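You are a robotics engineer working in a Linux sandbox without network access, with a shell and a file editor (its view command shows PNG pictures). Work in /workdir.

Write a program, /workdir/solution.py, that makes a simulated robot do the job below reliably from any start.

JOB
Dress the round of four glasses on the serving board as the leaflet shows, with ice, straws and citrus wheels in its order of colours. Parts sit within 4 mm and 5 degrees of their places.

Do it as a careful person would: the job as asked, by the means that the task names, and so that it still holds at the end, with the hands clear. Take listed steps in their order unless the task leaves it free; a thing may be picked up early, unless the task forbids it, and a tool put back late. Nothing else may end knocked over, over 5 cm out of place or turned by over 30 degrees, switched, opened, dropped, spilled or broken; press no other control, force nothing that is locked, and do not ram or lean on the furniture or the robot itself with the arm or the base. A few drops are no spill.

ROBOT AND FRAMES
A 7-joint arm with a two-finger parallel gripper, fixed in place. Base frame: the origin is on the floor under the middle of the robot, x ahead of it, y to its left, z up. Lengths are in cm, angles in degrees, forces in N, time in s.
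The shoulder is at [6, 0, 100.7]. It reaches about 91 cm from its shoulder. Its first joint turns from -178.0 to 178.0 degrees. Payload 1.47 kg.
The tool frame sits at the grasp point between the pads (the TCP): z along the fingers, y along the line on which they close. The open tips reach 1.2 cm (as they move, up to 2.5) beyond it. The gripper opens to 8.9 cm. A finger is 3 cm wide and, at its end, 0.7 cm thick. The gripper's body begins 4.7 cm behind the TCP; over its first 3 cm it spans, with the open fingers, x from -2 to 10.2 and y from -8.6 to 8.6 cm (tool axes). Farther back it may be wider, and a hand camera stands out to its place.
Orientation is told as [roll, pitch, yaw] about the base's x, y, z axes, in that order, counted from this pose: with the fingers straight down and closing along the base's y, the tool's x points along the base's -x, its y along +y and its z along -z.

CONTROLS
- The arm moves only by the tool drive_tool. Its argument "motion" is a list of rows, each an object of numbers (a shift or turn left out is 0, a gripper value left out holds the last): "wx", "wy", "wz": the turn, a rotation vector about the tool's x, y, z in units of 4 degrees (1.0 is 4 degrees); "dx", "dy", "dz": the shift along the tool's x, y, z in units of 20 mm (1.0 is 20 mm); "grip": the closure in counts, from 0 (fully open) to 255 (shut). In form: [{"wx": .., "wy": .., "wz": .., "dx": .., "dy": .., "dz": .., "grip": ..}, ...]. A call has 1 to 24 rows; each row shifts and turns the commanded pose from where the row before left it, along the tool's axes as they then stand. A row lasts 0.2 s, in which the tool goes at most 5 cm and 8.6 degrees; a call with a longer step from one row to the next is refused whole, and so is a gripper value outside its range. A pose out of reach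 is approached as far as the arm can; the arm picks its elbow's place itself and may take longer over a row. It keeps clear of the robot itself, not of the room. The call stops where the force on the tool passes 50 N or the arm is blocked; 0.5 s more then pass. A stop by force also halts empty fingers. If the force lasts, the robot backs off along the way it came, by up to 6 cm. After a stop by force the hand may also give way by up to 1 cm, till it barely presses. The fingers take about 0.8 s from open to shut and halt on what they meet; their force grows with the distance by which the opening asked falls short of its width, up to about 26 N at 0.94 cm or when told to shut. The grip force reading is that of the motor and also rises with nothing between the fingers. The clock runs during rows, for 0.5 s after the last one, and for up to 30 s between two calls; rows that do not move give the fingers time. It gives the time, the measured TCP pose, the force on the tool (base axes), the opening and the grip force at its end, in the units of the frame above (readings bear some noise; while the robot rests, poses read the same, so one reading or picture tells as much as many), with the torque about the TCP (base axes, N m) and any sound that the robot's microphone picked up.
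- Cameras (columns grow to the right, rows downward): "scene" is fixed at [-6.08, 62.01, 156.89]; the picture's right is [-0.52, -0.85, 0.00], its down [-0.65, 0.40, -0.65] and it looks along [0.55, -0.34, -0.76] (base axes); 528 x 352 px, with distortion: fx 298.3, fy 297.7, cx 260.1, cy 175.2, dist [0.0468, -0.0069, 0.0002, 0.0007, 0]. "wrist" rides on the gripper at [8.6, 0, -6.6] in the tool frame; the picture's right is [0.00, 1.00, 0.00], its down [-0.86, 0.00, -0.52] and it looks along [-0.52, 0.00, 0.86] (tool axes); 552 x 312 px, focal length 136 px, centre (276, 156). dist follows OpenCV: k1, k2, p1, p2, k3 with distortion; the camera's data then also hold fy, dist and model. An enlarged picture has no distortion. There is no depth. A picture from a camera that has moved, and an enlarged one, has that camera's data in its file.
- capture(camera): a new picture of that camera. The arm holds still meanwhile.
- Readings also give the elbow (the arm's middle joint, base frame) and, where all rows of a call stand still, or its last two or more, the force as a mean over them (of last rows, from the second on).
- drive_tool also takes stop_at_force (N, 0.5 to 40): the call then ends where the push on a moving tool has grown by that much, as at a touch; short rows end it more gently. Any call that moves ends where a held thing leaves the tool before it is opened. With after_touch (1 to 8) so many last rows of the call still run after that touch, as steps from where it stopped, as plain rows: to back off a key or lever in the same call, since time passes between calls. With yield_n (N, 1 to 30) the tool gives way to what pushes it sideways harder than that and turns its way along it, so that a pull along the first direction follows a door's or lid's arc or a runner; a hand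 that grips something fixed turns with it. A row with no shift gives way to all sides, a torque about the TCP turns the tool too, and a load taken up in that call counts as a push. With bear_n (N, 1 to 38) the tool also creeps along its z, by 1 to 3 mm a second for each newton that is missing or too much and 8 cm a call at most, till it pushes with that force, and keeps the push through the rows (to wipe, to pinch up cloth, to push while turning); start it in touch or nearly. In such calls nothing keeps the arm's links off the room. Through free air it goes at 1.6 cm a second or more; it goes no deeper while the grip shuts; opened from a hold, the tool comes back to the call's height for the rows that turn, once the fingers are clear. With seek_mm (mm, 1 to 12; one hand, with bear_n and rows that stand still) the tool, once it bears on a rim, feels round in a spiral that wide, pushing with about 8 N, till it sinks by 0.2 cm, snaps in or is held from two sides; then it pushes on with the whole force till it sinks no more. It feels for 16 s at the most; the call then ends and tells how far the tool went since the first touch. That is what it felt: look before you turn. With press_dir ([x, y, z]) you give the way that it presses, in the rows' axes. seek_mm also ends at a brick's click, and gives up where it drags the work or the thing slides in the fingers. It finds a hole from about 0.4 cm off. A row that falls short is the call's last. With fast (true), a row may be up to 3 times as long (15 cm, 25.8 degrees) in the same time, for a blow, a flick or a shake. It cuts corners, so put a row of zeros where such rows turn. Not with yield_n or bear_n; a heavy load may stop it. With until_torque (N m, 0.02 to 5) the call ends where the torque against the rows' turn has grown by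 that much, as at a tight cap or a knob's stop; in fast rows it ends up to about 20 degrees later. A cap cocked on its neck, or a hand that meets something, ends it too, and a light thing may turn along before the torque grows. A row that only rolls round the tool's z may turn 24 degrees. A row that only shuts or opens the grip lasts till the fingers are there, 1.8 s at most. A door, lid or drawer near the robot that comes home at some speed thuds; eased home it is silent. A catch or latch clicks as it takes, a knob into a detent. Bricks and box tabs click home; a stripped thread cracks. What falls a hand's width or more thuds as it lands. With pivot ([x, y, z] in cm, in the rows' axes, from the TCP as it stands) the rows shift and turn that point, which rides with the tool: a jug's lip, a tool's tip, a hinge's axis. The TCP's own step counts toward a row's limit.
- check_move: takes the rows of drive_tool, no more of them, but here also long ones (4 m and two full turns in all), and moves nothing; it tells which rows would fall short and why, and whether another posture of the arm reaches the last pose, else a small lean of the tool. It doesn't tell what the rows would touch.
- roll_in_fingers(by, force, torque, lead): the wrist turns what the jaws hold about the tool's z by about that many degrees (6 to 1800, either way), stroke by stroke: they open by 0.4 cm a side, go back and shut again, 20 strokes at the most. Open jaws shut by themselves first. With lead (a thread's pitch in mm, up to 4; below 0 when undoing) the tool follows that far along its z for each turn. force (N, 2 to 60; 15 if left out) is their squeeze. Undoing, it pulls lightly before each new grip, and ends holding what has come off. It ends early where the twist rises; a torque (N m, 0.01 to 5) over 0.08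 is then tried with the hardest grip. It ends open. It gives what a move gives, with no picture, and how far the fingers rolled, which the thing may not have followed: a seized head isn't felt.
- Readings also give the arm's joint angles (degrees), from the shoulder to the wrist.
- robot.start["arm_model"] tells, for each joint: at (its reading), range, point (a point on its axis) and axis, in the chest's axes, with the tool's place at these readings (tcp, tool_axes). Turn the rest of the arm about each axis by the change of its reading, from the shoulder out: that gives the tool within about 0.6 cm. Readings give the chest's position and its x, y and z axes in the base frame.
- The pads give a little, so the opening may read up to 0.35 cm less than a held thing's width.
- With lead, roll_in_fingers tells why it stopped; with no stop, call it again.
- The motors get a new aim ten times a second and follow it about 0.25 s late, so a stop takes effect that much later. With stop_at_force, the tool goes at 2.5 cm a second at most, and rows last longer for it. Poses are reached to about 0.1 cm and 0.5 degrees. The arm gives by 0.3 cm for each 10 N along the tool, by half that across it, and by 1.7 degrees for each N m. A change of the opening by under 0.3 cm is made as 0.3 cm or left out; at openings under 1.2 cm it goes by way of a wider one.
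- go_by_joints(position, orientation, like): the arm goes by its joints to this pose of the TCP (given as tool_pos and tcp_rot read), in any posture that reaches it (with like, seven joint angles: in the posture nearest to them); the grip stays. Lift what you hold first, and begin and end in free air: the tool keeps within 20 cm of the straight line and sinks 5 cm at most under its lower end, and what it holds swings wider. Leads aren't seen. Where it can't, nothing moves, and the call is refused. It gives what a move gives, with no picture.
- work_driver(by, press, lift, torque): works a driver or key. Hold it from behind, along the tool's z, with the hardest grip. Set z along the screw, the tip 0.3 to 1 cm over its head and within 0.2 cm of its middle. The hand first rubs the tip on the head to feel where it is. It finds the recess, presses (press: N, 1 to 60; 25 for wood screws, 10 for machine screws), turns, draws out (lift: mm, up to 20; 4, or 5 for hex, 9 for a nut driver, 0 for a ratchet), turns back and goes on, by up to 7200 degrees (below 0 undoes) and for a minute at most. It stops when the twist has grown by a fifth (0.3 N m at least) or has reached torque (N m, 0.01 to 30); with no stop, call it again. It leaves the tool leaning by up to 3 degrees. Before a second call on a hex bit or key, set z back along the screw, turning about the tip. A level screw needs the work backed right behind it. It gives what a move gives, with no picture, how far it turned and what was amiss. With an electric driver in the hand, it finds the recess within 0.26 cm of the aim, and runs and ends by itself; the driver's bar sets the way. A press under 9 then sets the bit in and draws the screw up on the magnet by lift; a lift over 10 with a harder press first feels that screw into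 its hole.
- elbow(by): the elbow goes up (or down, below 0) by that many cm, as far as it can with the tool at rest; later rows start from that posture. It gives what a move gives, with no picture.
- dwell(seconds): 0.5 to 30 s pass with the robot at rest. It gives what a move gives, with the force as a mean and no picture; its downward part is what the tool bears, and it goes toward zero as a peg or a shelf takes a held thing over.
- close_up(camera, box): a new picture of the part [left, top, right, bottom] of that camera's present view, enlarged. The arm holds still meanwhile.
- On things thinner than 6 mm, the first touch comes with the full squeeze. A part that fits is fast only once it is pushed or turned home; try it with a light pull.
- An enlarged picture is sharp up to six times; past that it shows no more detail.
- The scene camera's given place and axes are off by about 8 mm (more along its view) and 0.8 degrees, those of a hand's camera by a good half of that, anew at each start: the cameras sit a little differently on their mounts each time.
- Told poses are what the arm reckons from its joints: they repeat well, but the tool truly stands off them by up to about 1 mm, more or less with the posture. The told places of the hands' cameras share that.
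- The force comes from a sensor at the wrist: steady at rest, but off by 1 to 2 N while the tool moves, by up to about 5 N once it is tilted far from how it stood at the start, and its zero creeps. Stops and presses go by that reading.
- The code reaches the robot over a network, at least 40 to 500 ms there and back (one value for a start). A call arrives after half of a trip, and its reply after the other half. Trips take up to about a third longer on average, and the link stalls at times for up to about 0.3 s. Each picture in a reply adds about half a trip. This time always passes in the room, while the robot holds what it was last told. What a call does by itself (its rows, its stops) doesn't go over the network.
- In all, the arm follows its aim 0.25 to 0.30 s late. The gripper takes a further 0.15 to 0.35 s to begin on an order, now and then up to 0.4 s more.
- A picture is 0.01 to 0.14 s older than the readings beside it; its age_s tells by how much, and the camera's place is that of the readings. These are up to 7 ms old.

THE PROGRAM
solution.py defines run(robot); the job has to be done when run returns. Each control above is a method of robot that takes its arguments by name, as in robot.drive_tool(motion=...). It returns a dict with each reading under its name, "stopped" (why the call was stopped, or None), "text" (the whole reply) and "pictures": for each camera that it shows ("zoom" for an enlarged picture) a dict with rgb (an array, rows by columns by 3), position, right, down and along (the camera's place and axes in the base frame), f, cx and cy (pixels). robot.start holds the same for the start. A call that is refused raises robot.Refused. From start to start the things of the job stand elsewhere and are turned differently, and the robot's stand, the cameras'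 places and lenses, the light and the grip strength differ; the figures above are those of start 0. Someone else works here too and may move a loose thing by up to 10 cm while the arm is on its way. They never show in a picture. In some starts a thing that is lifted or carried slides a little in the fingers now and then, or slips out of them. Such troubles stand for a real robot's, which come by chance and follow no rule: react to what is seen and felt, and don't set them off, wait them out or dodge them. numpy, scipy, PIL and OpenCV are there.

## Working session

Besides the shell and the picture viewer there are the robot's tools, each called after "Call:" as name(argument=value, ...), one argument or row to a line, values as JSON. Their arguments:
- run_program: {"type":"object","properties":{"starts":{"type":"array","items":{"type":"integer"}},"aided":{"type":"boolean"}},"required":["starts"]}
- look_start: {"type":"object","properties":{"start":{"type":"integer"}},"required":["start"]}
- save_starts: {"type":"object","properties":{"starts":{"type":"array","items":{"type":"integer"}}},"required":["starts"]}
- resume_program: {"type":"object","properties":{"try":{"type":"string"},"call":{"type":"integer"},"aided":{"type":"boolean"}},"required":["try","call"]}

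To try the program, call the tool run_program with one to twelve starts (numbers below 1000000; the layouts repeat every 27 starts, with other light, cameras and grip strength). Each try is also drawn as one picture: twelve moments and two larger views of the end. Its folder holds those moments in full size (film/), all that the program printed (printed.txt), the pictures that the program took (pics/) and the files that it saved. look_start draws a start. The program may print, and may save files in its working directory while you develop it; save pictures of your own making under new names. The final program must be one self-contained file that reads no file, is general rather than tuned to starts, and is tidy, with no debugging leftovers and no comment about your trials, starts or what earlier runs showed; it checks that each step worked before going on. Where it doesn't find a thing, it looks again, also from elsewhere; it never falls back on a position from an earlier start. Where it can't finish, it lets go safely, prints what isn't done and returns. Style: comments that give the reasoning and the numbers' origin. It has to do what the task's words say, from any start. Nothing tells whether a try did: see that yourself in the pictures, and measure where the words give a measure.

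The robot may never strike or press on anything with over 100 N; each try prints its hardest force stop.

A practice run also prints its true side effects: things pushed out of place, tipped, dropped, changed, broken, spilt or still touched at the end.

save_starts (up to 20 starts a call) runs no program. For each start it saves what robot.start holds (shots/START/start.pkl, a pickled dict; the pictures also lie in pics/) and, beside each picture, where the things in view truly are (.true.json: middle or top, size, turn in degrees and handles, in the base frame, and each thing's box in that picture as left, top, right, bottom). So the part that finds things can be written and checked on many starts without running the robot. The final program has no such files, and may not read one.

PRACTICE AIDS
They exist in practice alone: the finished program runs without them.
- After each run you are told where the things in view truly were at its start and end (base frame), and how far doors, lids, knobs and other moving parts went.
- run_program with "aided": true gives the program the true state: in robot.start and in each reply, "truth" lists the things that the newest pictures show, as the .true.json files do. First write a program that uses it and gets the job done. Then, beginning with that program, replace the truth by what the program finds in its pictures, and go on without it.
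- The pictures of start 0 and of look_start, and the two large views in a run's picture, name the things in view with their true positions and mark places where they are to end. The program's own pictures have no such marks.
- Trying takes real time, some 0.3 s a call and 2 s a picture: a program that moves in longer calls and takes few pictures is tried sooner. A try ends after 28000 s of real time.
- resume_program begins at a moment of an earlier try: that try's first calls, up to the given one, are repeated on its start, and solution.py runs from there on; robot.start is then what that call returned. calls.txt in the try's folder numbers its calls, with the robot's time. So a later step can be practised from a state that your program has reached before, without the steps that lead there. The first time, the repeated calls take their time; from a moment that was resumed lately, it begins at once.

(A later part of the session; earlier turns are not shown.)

```bash
cd /workdir && wc -l src/*.py dev.py && cat src/a_head.py src/b_see.py
```

```text
  142 src/a_head.py
  415 src/b_see.py
   60 src/c_glass.py
   82 src/d_ice.py
  128 src/e_garnish.py
  113 src/f_room.py
  291 src/g_arm.py
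  194 src/h_find.py
  168 src/i_hand.py
  229 src/j_job.py
  104 dev.py
 1926 total
"""Dress a round of four highball glasses on the serving board, as the leaflet shows.

The steps follow the leaflet: glasses into the recesses, an ice block into each glass, a straw
behind each block, the citrus wheels onto the rims.  Everything is measured with the wrist camera,
whose mounting error is first calibrated on the board.  Each part is measured where it stands, again
in the fingers, and again where it was put; what is off is put right before the next step.

Lengths are in cm and angles in degrees.  The board's frame has x along the row of recesses, to the
right for someone who faces the brass plate, and y away from the plate.
"""
import itertools
from collections import namedtuple

import cv2
import numpy as np
from scipy.spatial.transform import Rotation

# ---------------------------------------------------------------------------------------------
# The things of the job (sizes measured on the parts)
# ---------------------------------------------------------------------------------------------
TABLE_GUESS = 74.0          # usual table height; only the first guess for the calibration
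MAT = 0.6                   # thickness of the bar mat, on which glasses and ice may stand
BOARD = np.array([35.0, 9.1, 2.2])
RECESS_R, RECESS_DEPTH, PITCH = 2.9, 1.0, 8.5
GLASS_R, GLASS_H, GLASS_FLOOR = 2.75, 13.5, 1.2
RIM_R = 2.65                # middle line of the 2 mm wall
ICE_W, ICE_H, ICE_ROUNDING = 2.8, 8.8, 0.2
STRAW_R, STRAW_H = 0.35, 19.0
WHEEL_R, WHEEL_T = 2.4, 0.7
WHEEL_HANG = 0.6            # a wheel's middle hangs this far under the edge that carries it
LEAFLET = np.array([42.2, 30.3])
LEAFLET_SLOPE, LEAFLET_FOOT = 60.3, 0.4

# Hues as angles in the plane of log(red / green) and log(green / blue): on the parts, and in print.
HUES = {"green": 134.0, "yellow": 85.0, "orange": 59.0, "blue": -131.0}
STRAW_INKS = {"green": 128.0, "yellow": 58.0, "orange": 12.0, "blue": -95.0}
WHEEL_INKS = {"green": 101.0, "yellow": 81.0, "orange": 52.0, None: None}

# Places, from the leaflet's view from above, scaled by the board's length; (x, y) from the middle
# of each recess.
ICE_AT = np.array([0.0, -0.1])
STRAW_AT = np.array([0.0, 1.95])
WHEEL_AT = np.array([2.62, 0.0])

OPEN = 8.88                 # the gripper at 0 counts; it is shut at 255
SLIDE = 2.5                 # how far a carried part may slide in the fingers and still be held
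UP = np.array([0.0, 0.0, 1.0])


class Trouble(Exception):
    """A step did not work out; the text says what was seen or felt."""


# ---------------------------------------------------------------------------------------------
# Geometry
# ---------------------------------------------------------------------------------------------
def unit(v):
    return v / np.maximum(np.linalg.norm(v, axis=-1, keepdims=True), 1e-9)


def heading(angle):
    """The level unit vector at this angle from the base's x."""
    a = np.radians(angle)
    return np.stack([np.cos(a), np.sin(a), np.zeros_like(a)], -1)


def bearing(v):
    return np.degrees(np.arctan2(v[..., 1], v[..., 0]))


def wrap(angle, period=360.0):
    return (angle + period / 2) % period - period / 2


def at_height(point, z):
    return np.array([point[0], point[1], z], float)


def apart(a, b):
    """Distance seen from above."""
    return float(np.hypot(a[0] - b[0], a[1] - b[1]))


def turn(rotvec):
    """Rotation matrix for a rotation vector in degrees."""
    return cv2.Rodrigues(np.radians(np.asarray(rotvec, float)))[0]


def turn_of(matrix):
    return Rotation.from_matrix(matrix).as_rotvec(degrees=True)


def angle_between(a, b):
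    return float(np.degrees(np.arccos(np.clip(unit(a) @ unit(b), -1, 1))))


def swing(a, b):
    """The shortest rotation that takes direction a to direction b."""
    return turn(unit(np.cross(a, b)) * angle_between(a, b))


class Pose:
    """A place p and axes R (columns); a @ b chains poses, a(points) maps points outwards."""

    def __init__(self, p, R=None):
        self.p = np.array(p, float)
        self.R = np.eye(3) if R is None else R

    def __matmul__(self, other):
        return Pose(self(other.p), self.R @ other.R)

    def __call__(self, points):
        return np.asarray(points, float) @ self.R.T + self.p

    def inverse(self):
        return Pose(-self.R.T @ self.p, self.R.T)

    def shifted(self, by):
        return Pose(self.p + by, self.R)

    def lifted_to(self, z):
        return Pose(at_height(self.p, z), self.R)

    def nudged(self, x):
        """Moved by x[:3] and turned by x[3:6] (degrees), both along its own axes."""
        return self @ Pose(x[:3], turn(x[3:6]))

    @property
    def axis(self):
        return self.R[:, 2]

    @property
    def yaw(self):
        return float(bearing(self.R[:, 0]))

    @property
    def tilt(self):
        return angle_between(self.axis, UP)


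def upright(point, yaw=0.0):
    return Pose(point, turn(UP * yaw))


# ---------------------------------------------------------------------------------------------
# Pictures and the fitting of outlines to them
# ---------------------------------------------------------------------------------------------
class View:
    """A picture with its camera; `told` is the camera pose that the robot reported."""

    def __init__(self, picture, mount=np.zeros(6)):
        self.rgb = np.asarray(picture["rgb"], np.float32)
        axes = np.stack([picture[k] for k in ("right", "down", "along")], 1)
        self.told = Pose(picture["position"], Rotation.from_matrix(axes).as_matrix())
        self.camera = self.told.nudged(mount)
        self.f = float(picture["f"])
        # The told centre counts from the picture's edge, array indices from a pixel's middle.
        self.centre = np.array([picture["cx"], picture["cy"]], float) - 0.5
        self.k1 = float(picture["dist"][0]) if "dist" in picture else 0.0
        self.colours = np.log(cv2.GaussianBlur(self.rgb, (0, 0), 0.6) + 20)
        self.maps = {}
        self.fingers = None

    def project(self, points, camera=None):
        camera = camera or self.camera
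        local = (points - camera.p) @ camera.R
        flat = local[..., :2] / np.maximum(local[..., 2:], 1e-3)
        if self.k1:
            flat = flat * (1 + self.k1 * np.minimum((flat ** 2).sum(-1, keepdims=True), 2))
        return flat * self.f + self.centre

    def inside(self, uv, margin=2):
        h, w = self.rgb.shape[:2]
        return ((uv[..., 0] > margin) & (uv[..., 0] < w - 1 - margin)
                & (uv[..., 1] > margin) & (uv[..., 1] < h - 1 - margin))

    def clear(self, uv):
        """Whether these pixels show the room rather than the fingers."""
        free = np.ones(uv.shape[:-1], bool)
        if self.fingers is not None:
            free = sample(self.fingers, uv) < 0.5
        return free

    def ray(self, uv):
        flat = (np.asarray(uv, float) - self.centre) / self.f
        return unit(np.concatenate([flat, np.ones_like(flat[..., :1])], -1) @ self.camera.R.T)

    def pixels_per_cm(self, point):
        return self.f / max((point - self.camera.p) @ self.camera.axis, 1.0)

    def map(self, name):
        """A channel of the picture; logarithms make contrasts independent of the exposure."""
        if name not in self.maps:
            r, g, b = cv2.split(self.colours)
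            self.maps[name] = {"light": (r + g + b) / 3, "red": r - g, "blue": b,
                               "pale": b - r, "icy": b - r / 2}[name]
        return self.maps[name]


def sample(image, uv):
    """Bilinear samples at pixel positions of any array shape."""
    flat = np.clip(uv, -1e4, 1e4).astype(np.float32)
    flat = flat if uv.ndim == 3 else flat.reshape(-1, 1, 2)
    values = cv2.remap(image, flat, None, cv2.INTER_LINEAR, borderMode=cv2.BORDER_REPLICATE)
    return values.reshape(uv.shape[:-1] + image.shape[2:])


def plan_grid(frame, xs, ys, z):
    """Points of a level grid in a frame, at height z; rows run along y."""
    x, y = np.meshgrid(xs, ys)
    points = frame(np.stack([x, y, np.zeros_like(x)], -1))
    points[..., 2] = z
    return points


class Area:
    """A rectangle of the table, given by its spans along the x and y of a level frame."""

    def __init__(self, frame, x_span, y_span):
        self.frame, self.x_span, self.y_span = frame, x_span, y_span

    def grid(self, cell, z):
        return plan_grid(self.frame, np.arange(*self.x_span, cell), np.arange(*self.y_span, cell), z)

    def holds(self, point):
        x, y, _ = self.frame.inverse()(point)
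        return self.x_span[0] <= x <= self.x_span[1] and self.y_span[0] <= y <= self.y_span[1]


def around(point, radius):
    return Area(upright(point), (-radius, radius), (-radius, radius))


def peaks(score, count, spacing):
    """Row, column and value of the highest peaks that lie at least `spacing` cells apart."""
    score = score.astype(np.float32)
    found = []
    for _ in range(count):
        row, col = np.unravel_index(np.argmax(score), score.shape)
        found.append((row, col, float(score[row, col])))
        cv2.circle(score, (int(col), int(row)), int(spacing), -1e9, -1)
    return found


def circle(radius, count=48):
    """Points of a circle in the xy plane, and their outward directions."""
    out = heading(np.arange(count) * 360.0 / count)
    return out * radius, out


def rectangle(length, width, step, inset):
    """Points on the sides of a rectangle in the xy plane, and their outward directions."""
    points, outs = [], []
    for k in range(4):
        out, along = heading(90.0 * k), heading(90.0 * k + 90)
        depth, span = (length, width) if k % 2 == 0 else (width, length)
        offsets = np.linspace(-1, 1, int(span / step) + 1) * (span / 2 - inset)
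        points.append(out * depth / 2 + offsets[:, None] * along)
        outs.append(np.tile(out, (len(offsets), 1)))
    return np.vstack(points), np.vstack(outs)


def edge_field(views, grid, channel):
    """Mean direction in which a channel rises, for edges that lie at the grid's height.

    Only the direction counts, so that a faint outline of the right shape beats a glaring edge.
    """
    rise, count = np.zeros((2,) + grid.shape[:2], np.float32), 0
    for view in views:
        uv = view.project(grid)
        seen = view.inside(uv) & view.clear(uv)
        slopes = np.gradient(cv2.GaussianBlur(sample(view.map(channel), uv), (0, 0), 1.0))
        rise += slopes[::-1] / (np.hypot(*slopes) + 0.015) * seen
        count = count + seen
    return rise / (np.maximum(count, 1) + 0.3).astype(np.float32)


def match_outline(field, cell, points, rises, yaws):
    """For each cell, how well the field rises as given at the outline's points; and at what yaw."""
    half = int(np.linalg.norm(points, axis=1).max() / cell) + 2
    scores = []
    for yaw in yaws:
        axes = turn(UP * yaw)
        cols, rows = (np.round(points @ axes.T / cell).astype(int) + half).T[:2]
        scores.append(0)
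        for k in range(2):
            kernel = np.zeros((2 * half + 1,) * 2, np.float32)
            np.add.at(kernel, (rows, cols), (rises @ axes.T)[:, k] / len(points))
            scores[-1] += cv2.filter2D(field[k], -1, kernel, borderType=cv2.BORDER_CONSTANT)
    return np.max(scores, 0), yaws[np.argmax(scores, 0)]


def across(view, points, tangents, outs, camera=None):
    """Pixels of outline points and the picture's unit normals there, pointing outwards."""
    uv = view.project(points, camera)
    along = unit(view.project(points + 0.01 * tangents, camera) - uv)
    normal = along[..., ::-1] * [1, -1]
    outward = view.project(points + 0.01 * outs, camera) - uv
    return uv, normal * np.where((normal * outward).sum(-1, keepdims=True) < 0, -1, 1)


PROFILE_STEP = 0.5  # pixels between the samples of a profile across an outline
POINT_WEIGHT = 0.5  # neighbouring points err alike, so each counts as good to 1.4 pixels only


def blur_along(profiles, sigma):
    sigma /= PROFILE_STEP
    return cv2.GaussianBlur(profiles, (2 * int(3 * sigma) + 1, 1), sigma)


def slope(profiles, sigma=0.7):
    """Change of a profile from 1 pixel inside to 1 pixel outside."""
    smooth = blur_along(profiles, sigma)
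    return np.roll(smooth, -2, 1) - np.roll(smooth, 2, 1)


def ridge(profiles, width):
    """How much a line of this width (pixels) outshines both of its sides."""
    smooth = blur_along(profiles, max(0.5, width / 4))
    k = int(round((0.6 * width + 1.0) / PROFILE_STEP))
    over_left, over_right = smooth - np.roll(smooth, k, 1), smooth - np.roll(smooth, -k, 1)
    return 0.75 * np.minimum(over_left, over_right) + 0.25 * np.maximum(over_left, over_right)


def band(profiles, width):
    """A profile's mean over a band of this width (pixels), less that of 2 pixels on either side."""
    half = width / PROFILE_STEP / 2
    x = np.abs(np.arange(-int(half) - 5, int(half) + 6))
    inner = np.clip(half + 0.5 - x, 0, 1)
    outer = np.clip(half + 4.5 - x, 0, 1) - inner
    return cv2.filter2D(profiles, -1, np.float32([inner / inner.sum() - outer / outer.sum()]))


def unlike(colours, colour, brightness=0.3):
    """Distance between logarithmic colours, in which brightness counts for less than hue."""
    gap = colours - colour
    mean = gap.mean(-1, keepdims=True)
    return np.sqrt(((gap - mean) ** 2).sum(-1) + brightness * mean[..., 0] ** 2).astype(np.float32)


def strongest(view, uv, normal, reach, respond, floor):
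    """How far along each normal, within `reach` pixels, the response peaks; and a weight for it."""
    pad = 18
    offsets = np.arange(-np.ceil(reach) - pad, np.ceil(reach) + pad + 0.1, PROFILE_STEP)
    response = respond(view, uv[:, None] + offsets[None, :, None] * normal[:, None])
    # Saturating the response keeps one glaring edge from beating the nearer, right one.
    liked = np.tanh(response / (4 * floor)) * (1 - 0.4 * (offsets / reach) ** 2)
    is_peak = (response >= np.roll(response, 1, 1)) & (response >= np.roll(response, -1, 1))
    liked[~is_peak | (np.abs(offsets) > reach)] = -1
    best = np.clip(liked.argmax(1), 1, len(offsets) - 2)
    rows = np.arange(len(uv))
    left, mid, right = (response[rows, best + k] for k in (-1, 0, 1))
    bend = np.minimum(left - 2 * mid + right, -1e-9)
    shift = offsets[best] + PROFILE_STEP * np.clip(0.5 * (left - right) / bend, -1, 1)
    weight = np.clip(mid / floor - 0.5, 0, 1) * (liked[rows, best] > 0)
    return shift, weight


def fit_outline(views, outline, spread, reaches, respond, floor, slack=0.001):
    """Fit the parameters x of a model, starting from zero, to its edges in several pictures.

    outline(x, view) gives pixels and normals of the model's edge points, and a mask of those to be
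    used.  `spread` is how large each parameter may plausibly be, `reaches` the search range in
    pixels for each round.  Each picture may slide by about `slack` pixels, which keeps the arm's
    own error out of a part's tilt.  Returns x and, for each view, the share of the points in the
    picture that lie on an edge (nan where hardly any are in it).
    """
    size = len(spread)
    spread = np.r_[spread, [slack] * 2 * len(views)]
    x = np.zeros(len(spread))
    for reach in reaches:
        misses, weights, slopes, used = [], [], [], []
        for i, view in enumerate(views):
            slide = slice(size + 2 * i, size + 2 * i + 2)
            uv, normal, use = outline(x[:size], view)
            change = np.zeros((len(uv), len(x)))
            for k, step in enumerate(np.eye(size) * 1e-3):
                change[:, k] = ((outline(x[:size] + step, view)[0] - uv) * normal).sum(1) / 1e-3
            change[:, slide] = normal
            uv = uv + x[slide]
            use = use & view.inside(uv) & view.clear(uv)
            miss, weight = strongest(view, uv, normal, reach, respond, floor)
            misses.append(miss)
            weights.append(weight * use)
            slopes.append(change)
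            used.append(use)
        # Least squares in which points far from the consensus lose their say (Cauchy weights).
        change, miss, step = np.vstack(slopes), np.concatenate(misses), np.zeros(len(x))
        for tolerance in np.geomspace(reach, max(0.5, reach / 5), 8):
            weight = np.concatenate(weights) / (1 + ((miss - change @ step) / tolerance) ** 2)
            weighted = change.T * weight * POINT_WEIGHT
            step = np.linalg.solve(weighted @ change + np.diag(spread ** -2.0),
                                   weighted @ miss - x / spread ** 2)
        x += step
    support = [np.sum((np.abs(miss - change @ step) < 1.2) * weight) / use.sum()
               if use.sum() >= 8 else np.nan
               for miss, change, weight, use in zip(misses, slopes, weights, used)]
    return x[:size], np.array(support)


def narrowing(first, last):
    """Search ranges that shrink to 0.6 of their size from round to round."""
    return list(np.geomspace(first, last, int(np.log(last / first) / np.log(0.6)) + 2))


def slack(views):
    return 1.0 if len(views) > 1 else 0.001


def overall(support):
    """Support over all views that show a thing; a single view counts for less than several."""
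    return float(np.nansum(support) / (np.sum(support >= 0) + 0.3))


def showing(views, point):
    return [view for view in views if view.inside(view.project(point))]


def mean_support(support):
    return 0.0 if np.isnan(support).all() else float(np.nanmean(support))


# ---------------------------------------------------------------------------------------------
# The board, and the camera's calibration on it
# ---------------------------------------------------------------------------------------------
def spot_board(views, area, z):
    """Score and rough pose of the board's top: four dark discs in a row."""
    cell = 0.35
    grid = area.grid(cell, z)
    points, outs, is_side = board_edges()
    score, yaw = match_outline(edge_field(views, grid, "light"), cell, points[~is_side],
                               outs[~is_side], np.arange(0, 180, 3.0))
    row, col, value = peaks(score, 1, 1)[0]
    return value, upright(grid[row, col], area.frame.yaw + yaw[row, col])


def recess_x(index):
    return PITCH * (index - 1.5)


def board_edges():
    ring, ring_out = circle(RECESS_R, 32)
    sides, sides_out = rectangle(BOARD[0], BOARD[1], 0.6, 0.6)
    # The brass plate, 6 cm long, spoils the middle of a long side.
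    clear = (np.abs(sides[:, 0]) > 3.5)
    points = np.vstack([ring + [recess_x(i), 0, 0] for i in range(4)] + [sides[clear]])
    outs = np.vstack([ring_out] * 4 + [sides_out[clear]])
    return points, outs, np.arange(len(points)) >= 4 * len(ring)


def fit_board(views, board, mount=None, reaches=(12, 7, 4, 2, 2)):
    """Pose of the board's top; with `mount` given, also the camera's mounting error.

    The recesses are darker than the top, and the top is darker than the table.  Of the outer edges
    only those count that hide their side face, as the side's lower edge would mislead.
    """
    points, outs, is_side = board_edges()

    def pose_of(x):
        return upright(board.p + x[:3], board.yaw + x[3])

    def outline(x, view):
        pose = pose_of(x)
        camera = view.camera if mount is None else view.told.nudged(mount + x[4:])
        world, out = pose(points), outs @ pose.R.T
        facing = ((camera.p - world) * out).sum(1)
        uv, normal = across(view, world, np.cross(UP, out), out, camera)
        return uv, normal, ~is_side | (facing < 1.0)

    def respond(view, uv):
        return slope(sample(view.map("light"), uv))

    # The mounting is told to be off by about 5 mm and half a degree.
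    spread = [9, 9, 0.002, 30] if mount is None else [9, 9, 3, 30] + [1.0] * 6
    x, support = fit_outline(views, outline, spread, reaches, respond, 0.04)
    return pose_of(x), None if mount is None else mount + x[4:], support


def plate_contrast(views, board):
    """How much yellower than the rest of that side the middle of the board's -y side is."""
    x, z = np.meshgrid(np.arange(-8, 8.1, 0.25), np.arange(-1.7, -0.3, 0.2))
    points = board(np.stack([x, np.full_like(x, -BOARD[1] / 2 - 0.05), z], -1))
    contrasts = [0.0]
    for view in views:
        uv = view.project(points)
        if unit(view.camera.p - board([0, -BOARD[1] / 2, 0])) @ board.R[:, 1] < -0.05 \
                and view.inside(uv).all():
            rgb = sample(view.rgb, uv)
            yellow = (rgb[..., 1] - rgb[..., 2]).mean(0) / view.rgb.mean()
            parts = [np.median(yellow[np.abs(x[0] - at) < 1.1]) for at in (-1.2, 1.2, -5, 5)]
            contrasts.append(min(parts[:2]) - max(parts[2:]))
    return float(max(contrasts))


# ---------------------------------------------------------------------------------------------
# The leaflet: its pose is that of the middle of its lower edge, with y up the page
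# ---------------------------------------------------------------------------------------------
def find_leaflet(views, area, table):
    """Score and pose of the leaflet, whose lower edge is a white line 42 cm long."""
    cell = 0.4
    grid = area.grid(cell, table + LEAFLET_FOOT)
    along = np.arange(-26, 26.1, cell)
    rises = np.where(np.abs(along) < LEAFLET[0] / 2, 1.0, -1.0)[:, None] * [0, 1, 0]
    score, yaw = match_outline(edge_field(views, grid, "icy"), cell, along[:, None] * [1, 0, 0],
                               rises, np.arange(-45, 45, 1.5))
    row, col, _ = peaks(score, 1, 1)[0]
    foot = upright(grid[row, col], area.frame.yaw + yaw[row, col])
    points, outs = rectangle(LEAFLET[0], LEAFLET[1], 1.0, 1.0)
    points += [0, LEAFLET[1] / 2, 0]

    def page(x):
        return foot.nudged([x[0], x[1], 0, 0, 0, x[2]]).nudged([0, 0, 0, LEAFLET_SLOPE, 0, 0])

    def outline(x, view):
        pose = page(x)
        out = outs @ pose.R.T
        # Higher up, the page stands against the equally white window sill.
        use = (points[:, 1] < 18) & ((view.camera.p - pose.p) @ pose.axis > 3)
        return across(view, pose(points), np.cross(pose.axis, out), out) + (use,)

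    def respond(view, uv):
        return -slope(sample(view.map("icy"), uv))

    x, support = fit_outline(views, outline, [3, 2, 3], narrowing(20, 2), respond, 0.04, 1.0)
    return overall(support), page(x)


def read_leaflet(view, page):
    """The straws' and wheels' colours from left to right, from the picture of the finished round.

    That picture shows the first glass's straw at (-7.0, 11.1) on the page and its wheel at
    (-6.0, 9.1); the other glasses follow in steps of (3.13, -0.36).  Each colour is there once, so
    the order that suits all four best is taken.  Returns the worst misfit in hue, and both orders.
    """
    def patch(x, y, width, height):
        xs, ys = np.meshgrid(np.arange(-width, width, 0.04), np.arange(-height, height, 0.08))
        return sample(view.colours, view.project(page(np.stack([x + xs, y + ys, 0 * xs], -1))))

    paper = np.median(patch(-2, 13, 5, 0.3), (0, 1))

    def ink(colours):
        """Mean chroma of the most colourful tenth; the paper gives the white balance."""
        chroma = -np.diff((colours - paper).reshape(-1, 3), axis=1)
        return chroma[np.argsort(-np.linalg.norm(chroma, axis=1))[:len(chroma) // 10]].mean(0)

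    def misfit(chroma, hue):
        # A printed wheel has a chroma of about 0.5, and bare paper one under 0.03.
        return 200 * np.linalg.norm(chroma) if hue is None else abs(wrap(bearing(chroma) - hue))

    worst, orders = 0, []
    for hues, x, y, size in (STRAW_INKS, -7.0, 11.1, (0.7, 0.6)), (WHEEL_INKS, -6.0, 9.1, (0.3, 0.5)):
        inks = [ink(patch(x + 3.13 * i, y - 0.36 * i, *size)) for i in range(4)]
        misfits = {order: [misfit(chroma, hues[name]) for chroma, name in zip(inks, order)]
                   for order in itertools.permutations(hues)}
        orders.append(min(misfits, key=lambda order: np.square(misfits[order]).sum()))
        worst = max(worst, *misfits[orders[-1]])
    return worst, orders[0], orders[1]
```

```bash
cd /workdir && cat src/c_glass.py src/d_ice.py src/e_garnish.py
```

```text
# ---------------------------------------------------------------------------------------------
# Glasses: a pose is that of the rim's middle, with z along the glass
# ---------------------------------------------------------------------------------------------
def shifted(image, offset):
    """The image as seen from `offset` cells (x, y) farther on."""
    matrix = np.float32([[1, 0, -offset[0]], [0, 1, -offset[1]]])
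    return cv2.warpAffine(image, matrix, image.shape[::-1], borderMode=cv2.BORDER_REPLICATE)


def spot_glasses(views, area, table):
    """Scores and rough poses of glasses.  A rim is a thin ring, bright in the blue channel."""
    cell = 0.2
    grid = area.grid(cell, table + GLASS_H + MAT / 2)
    total, count = np.zeros((2,) + grid.shape[:2], np.float32)
    for view in views:
        uv = view.project(grid)
        blue, seen = sample(view.map("blue"), uv), view.inside(uv).astype(np.float32)
        rings, shares = np.zeros((2,) + blue.shape, np.float32)
        for out in heading(np.arange(0, 180, 15.0))[:, :2]:
            line = blue - np.maximum(shifted(blue, 2 * out), shifted(blue, -2 * out))
            line = np.tanh(np.maximum(line, 0) / 0.06) * seen
            # A cell of slack either way allows for a glass that leans or stands on the mat.
            line = np.max([line, 0.8 * shifted(line, out), 0.8 * shifted(line, -out)], 0)
            for side in (-1, 1):
                rings += shifted(line, side * out * RIM_R / cell) / 24
                shares += shifted(seen, side * out * RIM_R / cell) / 24
        # Clutter raises the score all round; a true ring makes a narrow peak.
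        rings = cv2.dilate(rings - cv2.blur(rings, (11, 11)), np.ones((5, 5)))
        total += rings
        count += shares
    score = cv2.GaussianBlur(total / (np.maximum(count, 1) + 0.5), (0, 0), 1.5)
    return [(value, upright(grid[row, col])) for row, col, value in peaks(score, 8, 5 / cell)]


def fit_glass(views, pose, spread, reach):
    """Fit the rim's circle.  `spread` has three shifts and two turns, along the pose's axes."""
    points, outs = circle(RIM_R, 60)

    def outline(x, view):
        placed = pose.nudged(np.r_[x, 0])
        out = outs @ placed.R.T
        return across(view, placed(points), np.cross(placed.axis, out), out) + (True,)

    def width(view):
        return 0.19 * view.pixels_per_cm(pose.p)

    def bright_line(view, uv):
        return ridge(sample(view.map("blue"), uv), width(view))

    def grey_line(view, uv):
        # Once found, the rim is told by its own grey, for against the leaflet it is the darker.
        grey = np.median(sample(view.colours, view.project(pose(points))), 0)
        return band(-0.3 * np.tanh(unlike(sample(view.colours, uv), grey) / 0.15), width(view))

    for respond, reaches in (bright_line, narrowing(reach, 4)), (grey_line, (4, 2, 2)):
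        x, support = fit_outline(views, outline, spread, reaches, respond, 0.04, slack(views))
        pose = pose.nudged(np.r_[x, 0])
    return pose, support


# ---------------------------------------------------------------------------------------------
# Ice blocks: a pose is that of the middle of an end face, with z along the block and out of it
# ---------------------------------------------------------------------------------------------
def block_edges(step):
    """Points on the block's 12 edges, with the normals of the two faces that meet there."""
    half = np.array([ICE_W, ICE_W, ICE_H]) / 2
    points, first, second = [], [], []
    for a, b, c in (0, 1, 2), (0, 2, 1), (1, 2, 0):
        for sign_a, sign_b in itertools.product((-1, 1), repeat=2):
            # The corners are rounded, so the points keep 4 mm from them.
            for t in np.linspace(-1, 1, int(2 * half[c] / step) + 1) * (half[c] - 0.4):
                one, two = np.eye(3)[a] * sign_a, np.eye(3)[b] * sign_b
                points.append((one + two) * (half - ICE_ROUNDING) + np.eye(3)[c] * t - UP * half)
                first.append(one)
                second.append(two)
    return np.array(points), np.array(first), np.array(second)


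def block_outline(view, edges, pose, whole):
    """Pixels and normals of the edge points, and which lie on the silhouette or the upper face."""
    points, first, second = pose(edges[0]), edges[1] @ pose.R.T, edges[2] @ pose.R.T
    sight = unit(view.camera.p - points)
    tangent = np.cross(first, second)
    out = unit(np.cross(tangent, sight))
    if whole:
        use = (sight * first).sum(1) * (sight * second).sum(1) < 0
        outward = first + second
    else:
        use = np.maximum(first[:, 2], second[:, 2]) > 0.75
        outward = np.where(first[:, 2:] > second[:, 2:], second, first)
    out *= np.sign((out * outward).sum(1, keepdims=True))
    # The brightness falls off 0.4 mm inside the true edge, where the rounding turns away.
    return across(view, points + (ICE_ROUNDING - 0.04) * out, tangent, out) + (use,)


def resting_block(middle, yaw, lying):
    """The pose of a block that stands or lies with its middle at this point."""
    axes = turn(UP * yaw) @ turn([0, 90 * lying, 0])
    return Pose(middle + axes[:, 2] * ICE_H / 2, axes)


def spot_ice(views, area, table):
    """Scores and poses of blocks, best first.  Against wood and mat, ice is bright and bluish."""
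    cell, found = 0.25, []
    for lying in False, True:
        height, length = (ICE_W, ICE_H) if lying else (ICE_H, ICE_W)
        grid = area.grid(cell, table + MAT / 3 + height)
        points, outs = rectangle(length, ICE_W, cell, 0.3)
        score, yaws = match_outline(edge_field(views, grid, "icy"), cell, points, -outs,
                                    np.arange(0, 180 if lying else 90, 7.5))
        for row, col, value in peaks(score, 10, 3 / cell):
            middle = grid[row, col] - UP * height / 2
            seeing = showing(views, middle)
            if value < 0.15 or not seeing:
                continue
            yaw = area.frame.yaw + yaws[row, col]
            spread = [0.2, 1, 1, 15, 0.1, 0.1] if lying else [1, 1, 0.2, 0.1, 0.1, 15]
            pose, face = fit_ice(seeing, resting_block(middle, yaw, lying), spread, 4)
            support = (face + fit_ice(seeing, pose, [0.05] * 6, 2, whole=True)[1]) / 2
            found.append((overall(support), pose))
    return sorted(found, key=lambda entry: -entry[0])


def fit_ice(views, pose, spread, reach, whole=False):
    """Fit the block's upper face, or its whole silhouette.  `spread` has three shifts and three turns.

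    It turns about its middle, or, if the silhouette is fitted, about the end that the fingers hold.
    """
    edges = block_edges(0.35)
    end = Pose(UP * (0.5 if whole else ICE_H / 2))
    middle = pose @ end.inverse()

    def outline(x, view):
        return block_outline(view, edges, middle.nudged(x) @ end, whole)

    def respond(view, uv):
        return -slope(sample(view.map("icy"), uv))

    x, support = fit_outline(views, outline, spread, narrowing(reach, 2), respond, 0.025, slack(views))
    return middle.nudged(x) @ end, support


# ---------------------------------------------------------------------------------------------
# Straws (pose: the upper end, z along the straw) and wheels (pose: the middle, y along the axle)
# ---------------------------------------------------------------------------------------------
def tint(colours, colour):
    """How strongly logarithmic colours show this hue; the wood scores about 0.35 as orange."""
    cos, sin, _ = heading(HUES[colour])
    red, yellow = colours[..., 0] - colours[..., 1], colours[..., 1] - colours[..., 2]
    along, aside = cos * red + sin * yellow, np.abs(cos * yellow - sin * red)
    shade = np.maximum(along - 2 * np.maximum(aside - 0.15 * along, 0), 0)
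    if cos > 0:
        # Shaded wood has the warm hues too, but its red stays under about 100 of 255.
        shade *= np.clip((colours[..., 0] - 4.7) / 0.4, 0, 1)
    return shade.astype(np.float32)


def tinted_edge(colour):
    """Response to an edge that has this hue on its inner side, and no more of it outside."""
    def respond(view, uv):
        shade = blur_along(tint(sample(view.colours, uv), colour), 1.0)
        inner, outer = np.roll(shade, 4, 1), np.roll(shade, -4, 1)
        fitting = np.clip(inner / 0.3, 0, 1) * np.clip((inner - outer + 0.1) / 0.25, 0, 1)
        # The step is taken from plain values, as logarithms would draw it to its darker side.
        step = np.linalg.norm([slope(plane) for plane in cv2.split(sample(view.rgb, uv))], axis=0)
        return fitting * step / 250
    return respond


def cylinder_outline(view, end, axis, radius, length, along):
    """Silhouette of a cylinder that runs from `end` against `axis`.

    Returns the points' pixels and normals, and a mask.  The two sides are sampled at the distances
    `along` from the end; the points of both end circles follow.
    """
    sight = view.camera.p - end
    level = sight - (sight @ axis) * axis
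    toward, sine = unit(level), min(radius / max(np.linalg.norm(level), 1e-6), 1.0)
    aside = np.cross(axis, toward)
    grazing = [sine * toward + k * np.sqrt(1 - sine ** 2) * aside for k in (-1, 1)]
    points = [end - along[:, None] * axis + radius * out for out in grazing]
    outs = [np.tile(out, (len(along), 1)) for out in grazing]
    tangents = [np.tile(axis, (2 * len(along), 1))]
    use = [np.full(2 * len(along), sine < 0.5)]
    ring = circle(1.0, 16 if radius < 1 else 48)[0] @ [toward, aside, axis]
    for middle, face in (end, axis), (end - length * axis, -axis):
        rim = middle + radius * ring
        face_seen = (view.camera.p - middle) @ face > 0
        use.append((ring @ toward > sine) != face_seen)
        points.append(rim)
        outs.append(ring + face)
        tangents.append(np.cross(axis, ring))
    uv, normal = across(view, np.vstack(points), np.vstack(tangents), np.vstack(outs))
    return uv, normal, np.concatenate(use), np.vstack(points)


def spot_tinted(views, area, colour, heights, blur):
    """The likeliest places of a part of this hue that shows at all these heights."""
    cell, total, count = 0.25, 0, 0
    for view in views:
        tints = {name: tint(view.colours, name) for name in HUES}
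        # The table fills much of any picture, so what is no stronger than that isn't a part.
        shade = tints[colour] - np.percentile(tints[colour], 75) - 0.08
        shade = np.clip(shade / 0.25, 0, 1) * (tints[colour] >= np.max(list(tints.values()), 0))
        for z in heights:
            grid = area.grid(cell, z)
            uv = view.project(grid)
            seen = view.inside(uv) & view.clear(uv)
            total, count = total + seen * sample(shade.astype(np.float32), uv), count + seen
    score = (total / (count + 0.5 * len(heights))).astype(np.float32)
    score = cv2.GaussianBlur(score, (0, 0), blur / cell) - cv2.GaussianBlur(score, (0, 0), 2 / cell)
    return [grid[row, col] for row, col, value in peaks(score, 4, 2.5 / cell) if value > 0.03]


def spot_straw(views, area, colour, top):
    """Score and pose of a straw that stands with its end at the height `top`."""
    found = [(0.0, None)]
    for place in spot_tinted(views, area, colour, top - np.linspace(1, 11, 6), 0.25):
        pose = upright(at_height(place, top))
        seeing = showing(views, pose.p - 6 * UP)
        if seeing:
            pose, support = fit_straw(seeing, pose, colour, [1, 1, 0.3, 2, 2], 5)
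            found.append((overall(support), pose))
    return max(found, key=lambda entry: entry[0])


def fit_straw(views, pose, colour, spread, reach, shown=(0.0, 11.0)):
    """Fit the stretch `shown` of a straw, counted from its upper end; `spread` as for a glass."""
    along = np.linspace(shown[0] + 0.3, shown[1] - 0.3, 20)
    ends = np.r_[np.ones(40, bool), np.full(16, shown[0] == 0), np.full(16, shown[1] == STRAW_H)]

    def outline(x, view):
        placed = pose.nudged(np.r_[x, 0])
        uv, normal, use, _ = cylinder_outline(view, placed.p, placed.axis, STRAW_R, STRAW_H, along)
        return uv, normal, use & ends

    x, support = fit_outline(views, outline, spread, narrowing(reach, 2), tinted_edge(colour), 0.04,
                             slack(views))
    return pose.nudged(np.r_[x, 0]), support


def fit_wheel(views, pose, colour, spread, reach):
    """Fit a wheel's upper part, clear of its slit.  `spread`: three shifts, lean and yaw."""
    def moved(x):
        return pose.nudged(np.r_[x[:4], 0, x[4]])

    def outline(x, view):
        placed = moved(x)
        axle = placed.R[:, 1]
        uv, normal, use, points = cylinder_outline(
            view, placed.p + axle * WHEEL_T / 2, axle, WHEEL_R, WHEEL_T, np.linspace(0.2, 0.5, 4))
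        return uv, normal, use & ((points - placed.p) @ placed.axis > -1.2)

    x, support = fit_outline(views, outline, spread, narrowing(reach, 2), tinted_edge(colour), 0.04,
                             slack(views))
    return moved(x), support


def spot_wheel(views, area, colour, z):
    """Score and pose of a wheel that hangs with its middle at the height z."""
    found = [(0.0, None)]
    for place in spot_tinted(views, area, colour, z + np.array([0.5, 1.3, 2.1]), 0.8):
        seeing = showing(views, place)
        for yaw in np.arange(0, 180, 30.0) if seeing else ():
            pose = upright(at_height(place, z), yaw)
            pose, support = fit_wheel(seeing, pose, colour, [1, 1, 0.1, 1, 20], 6)
            found.append((overall(support), pose))
    return max(found, key=lambda entry: entry[0])
```

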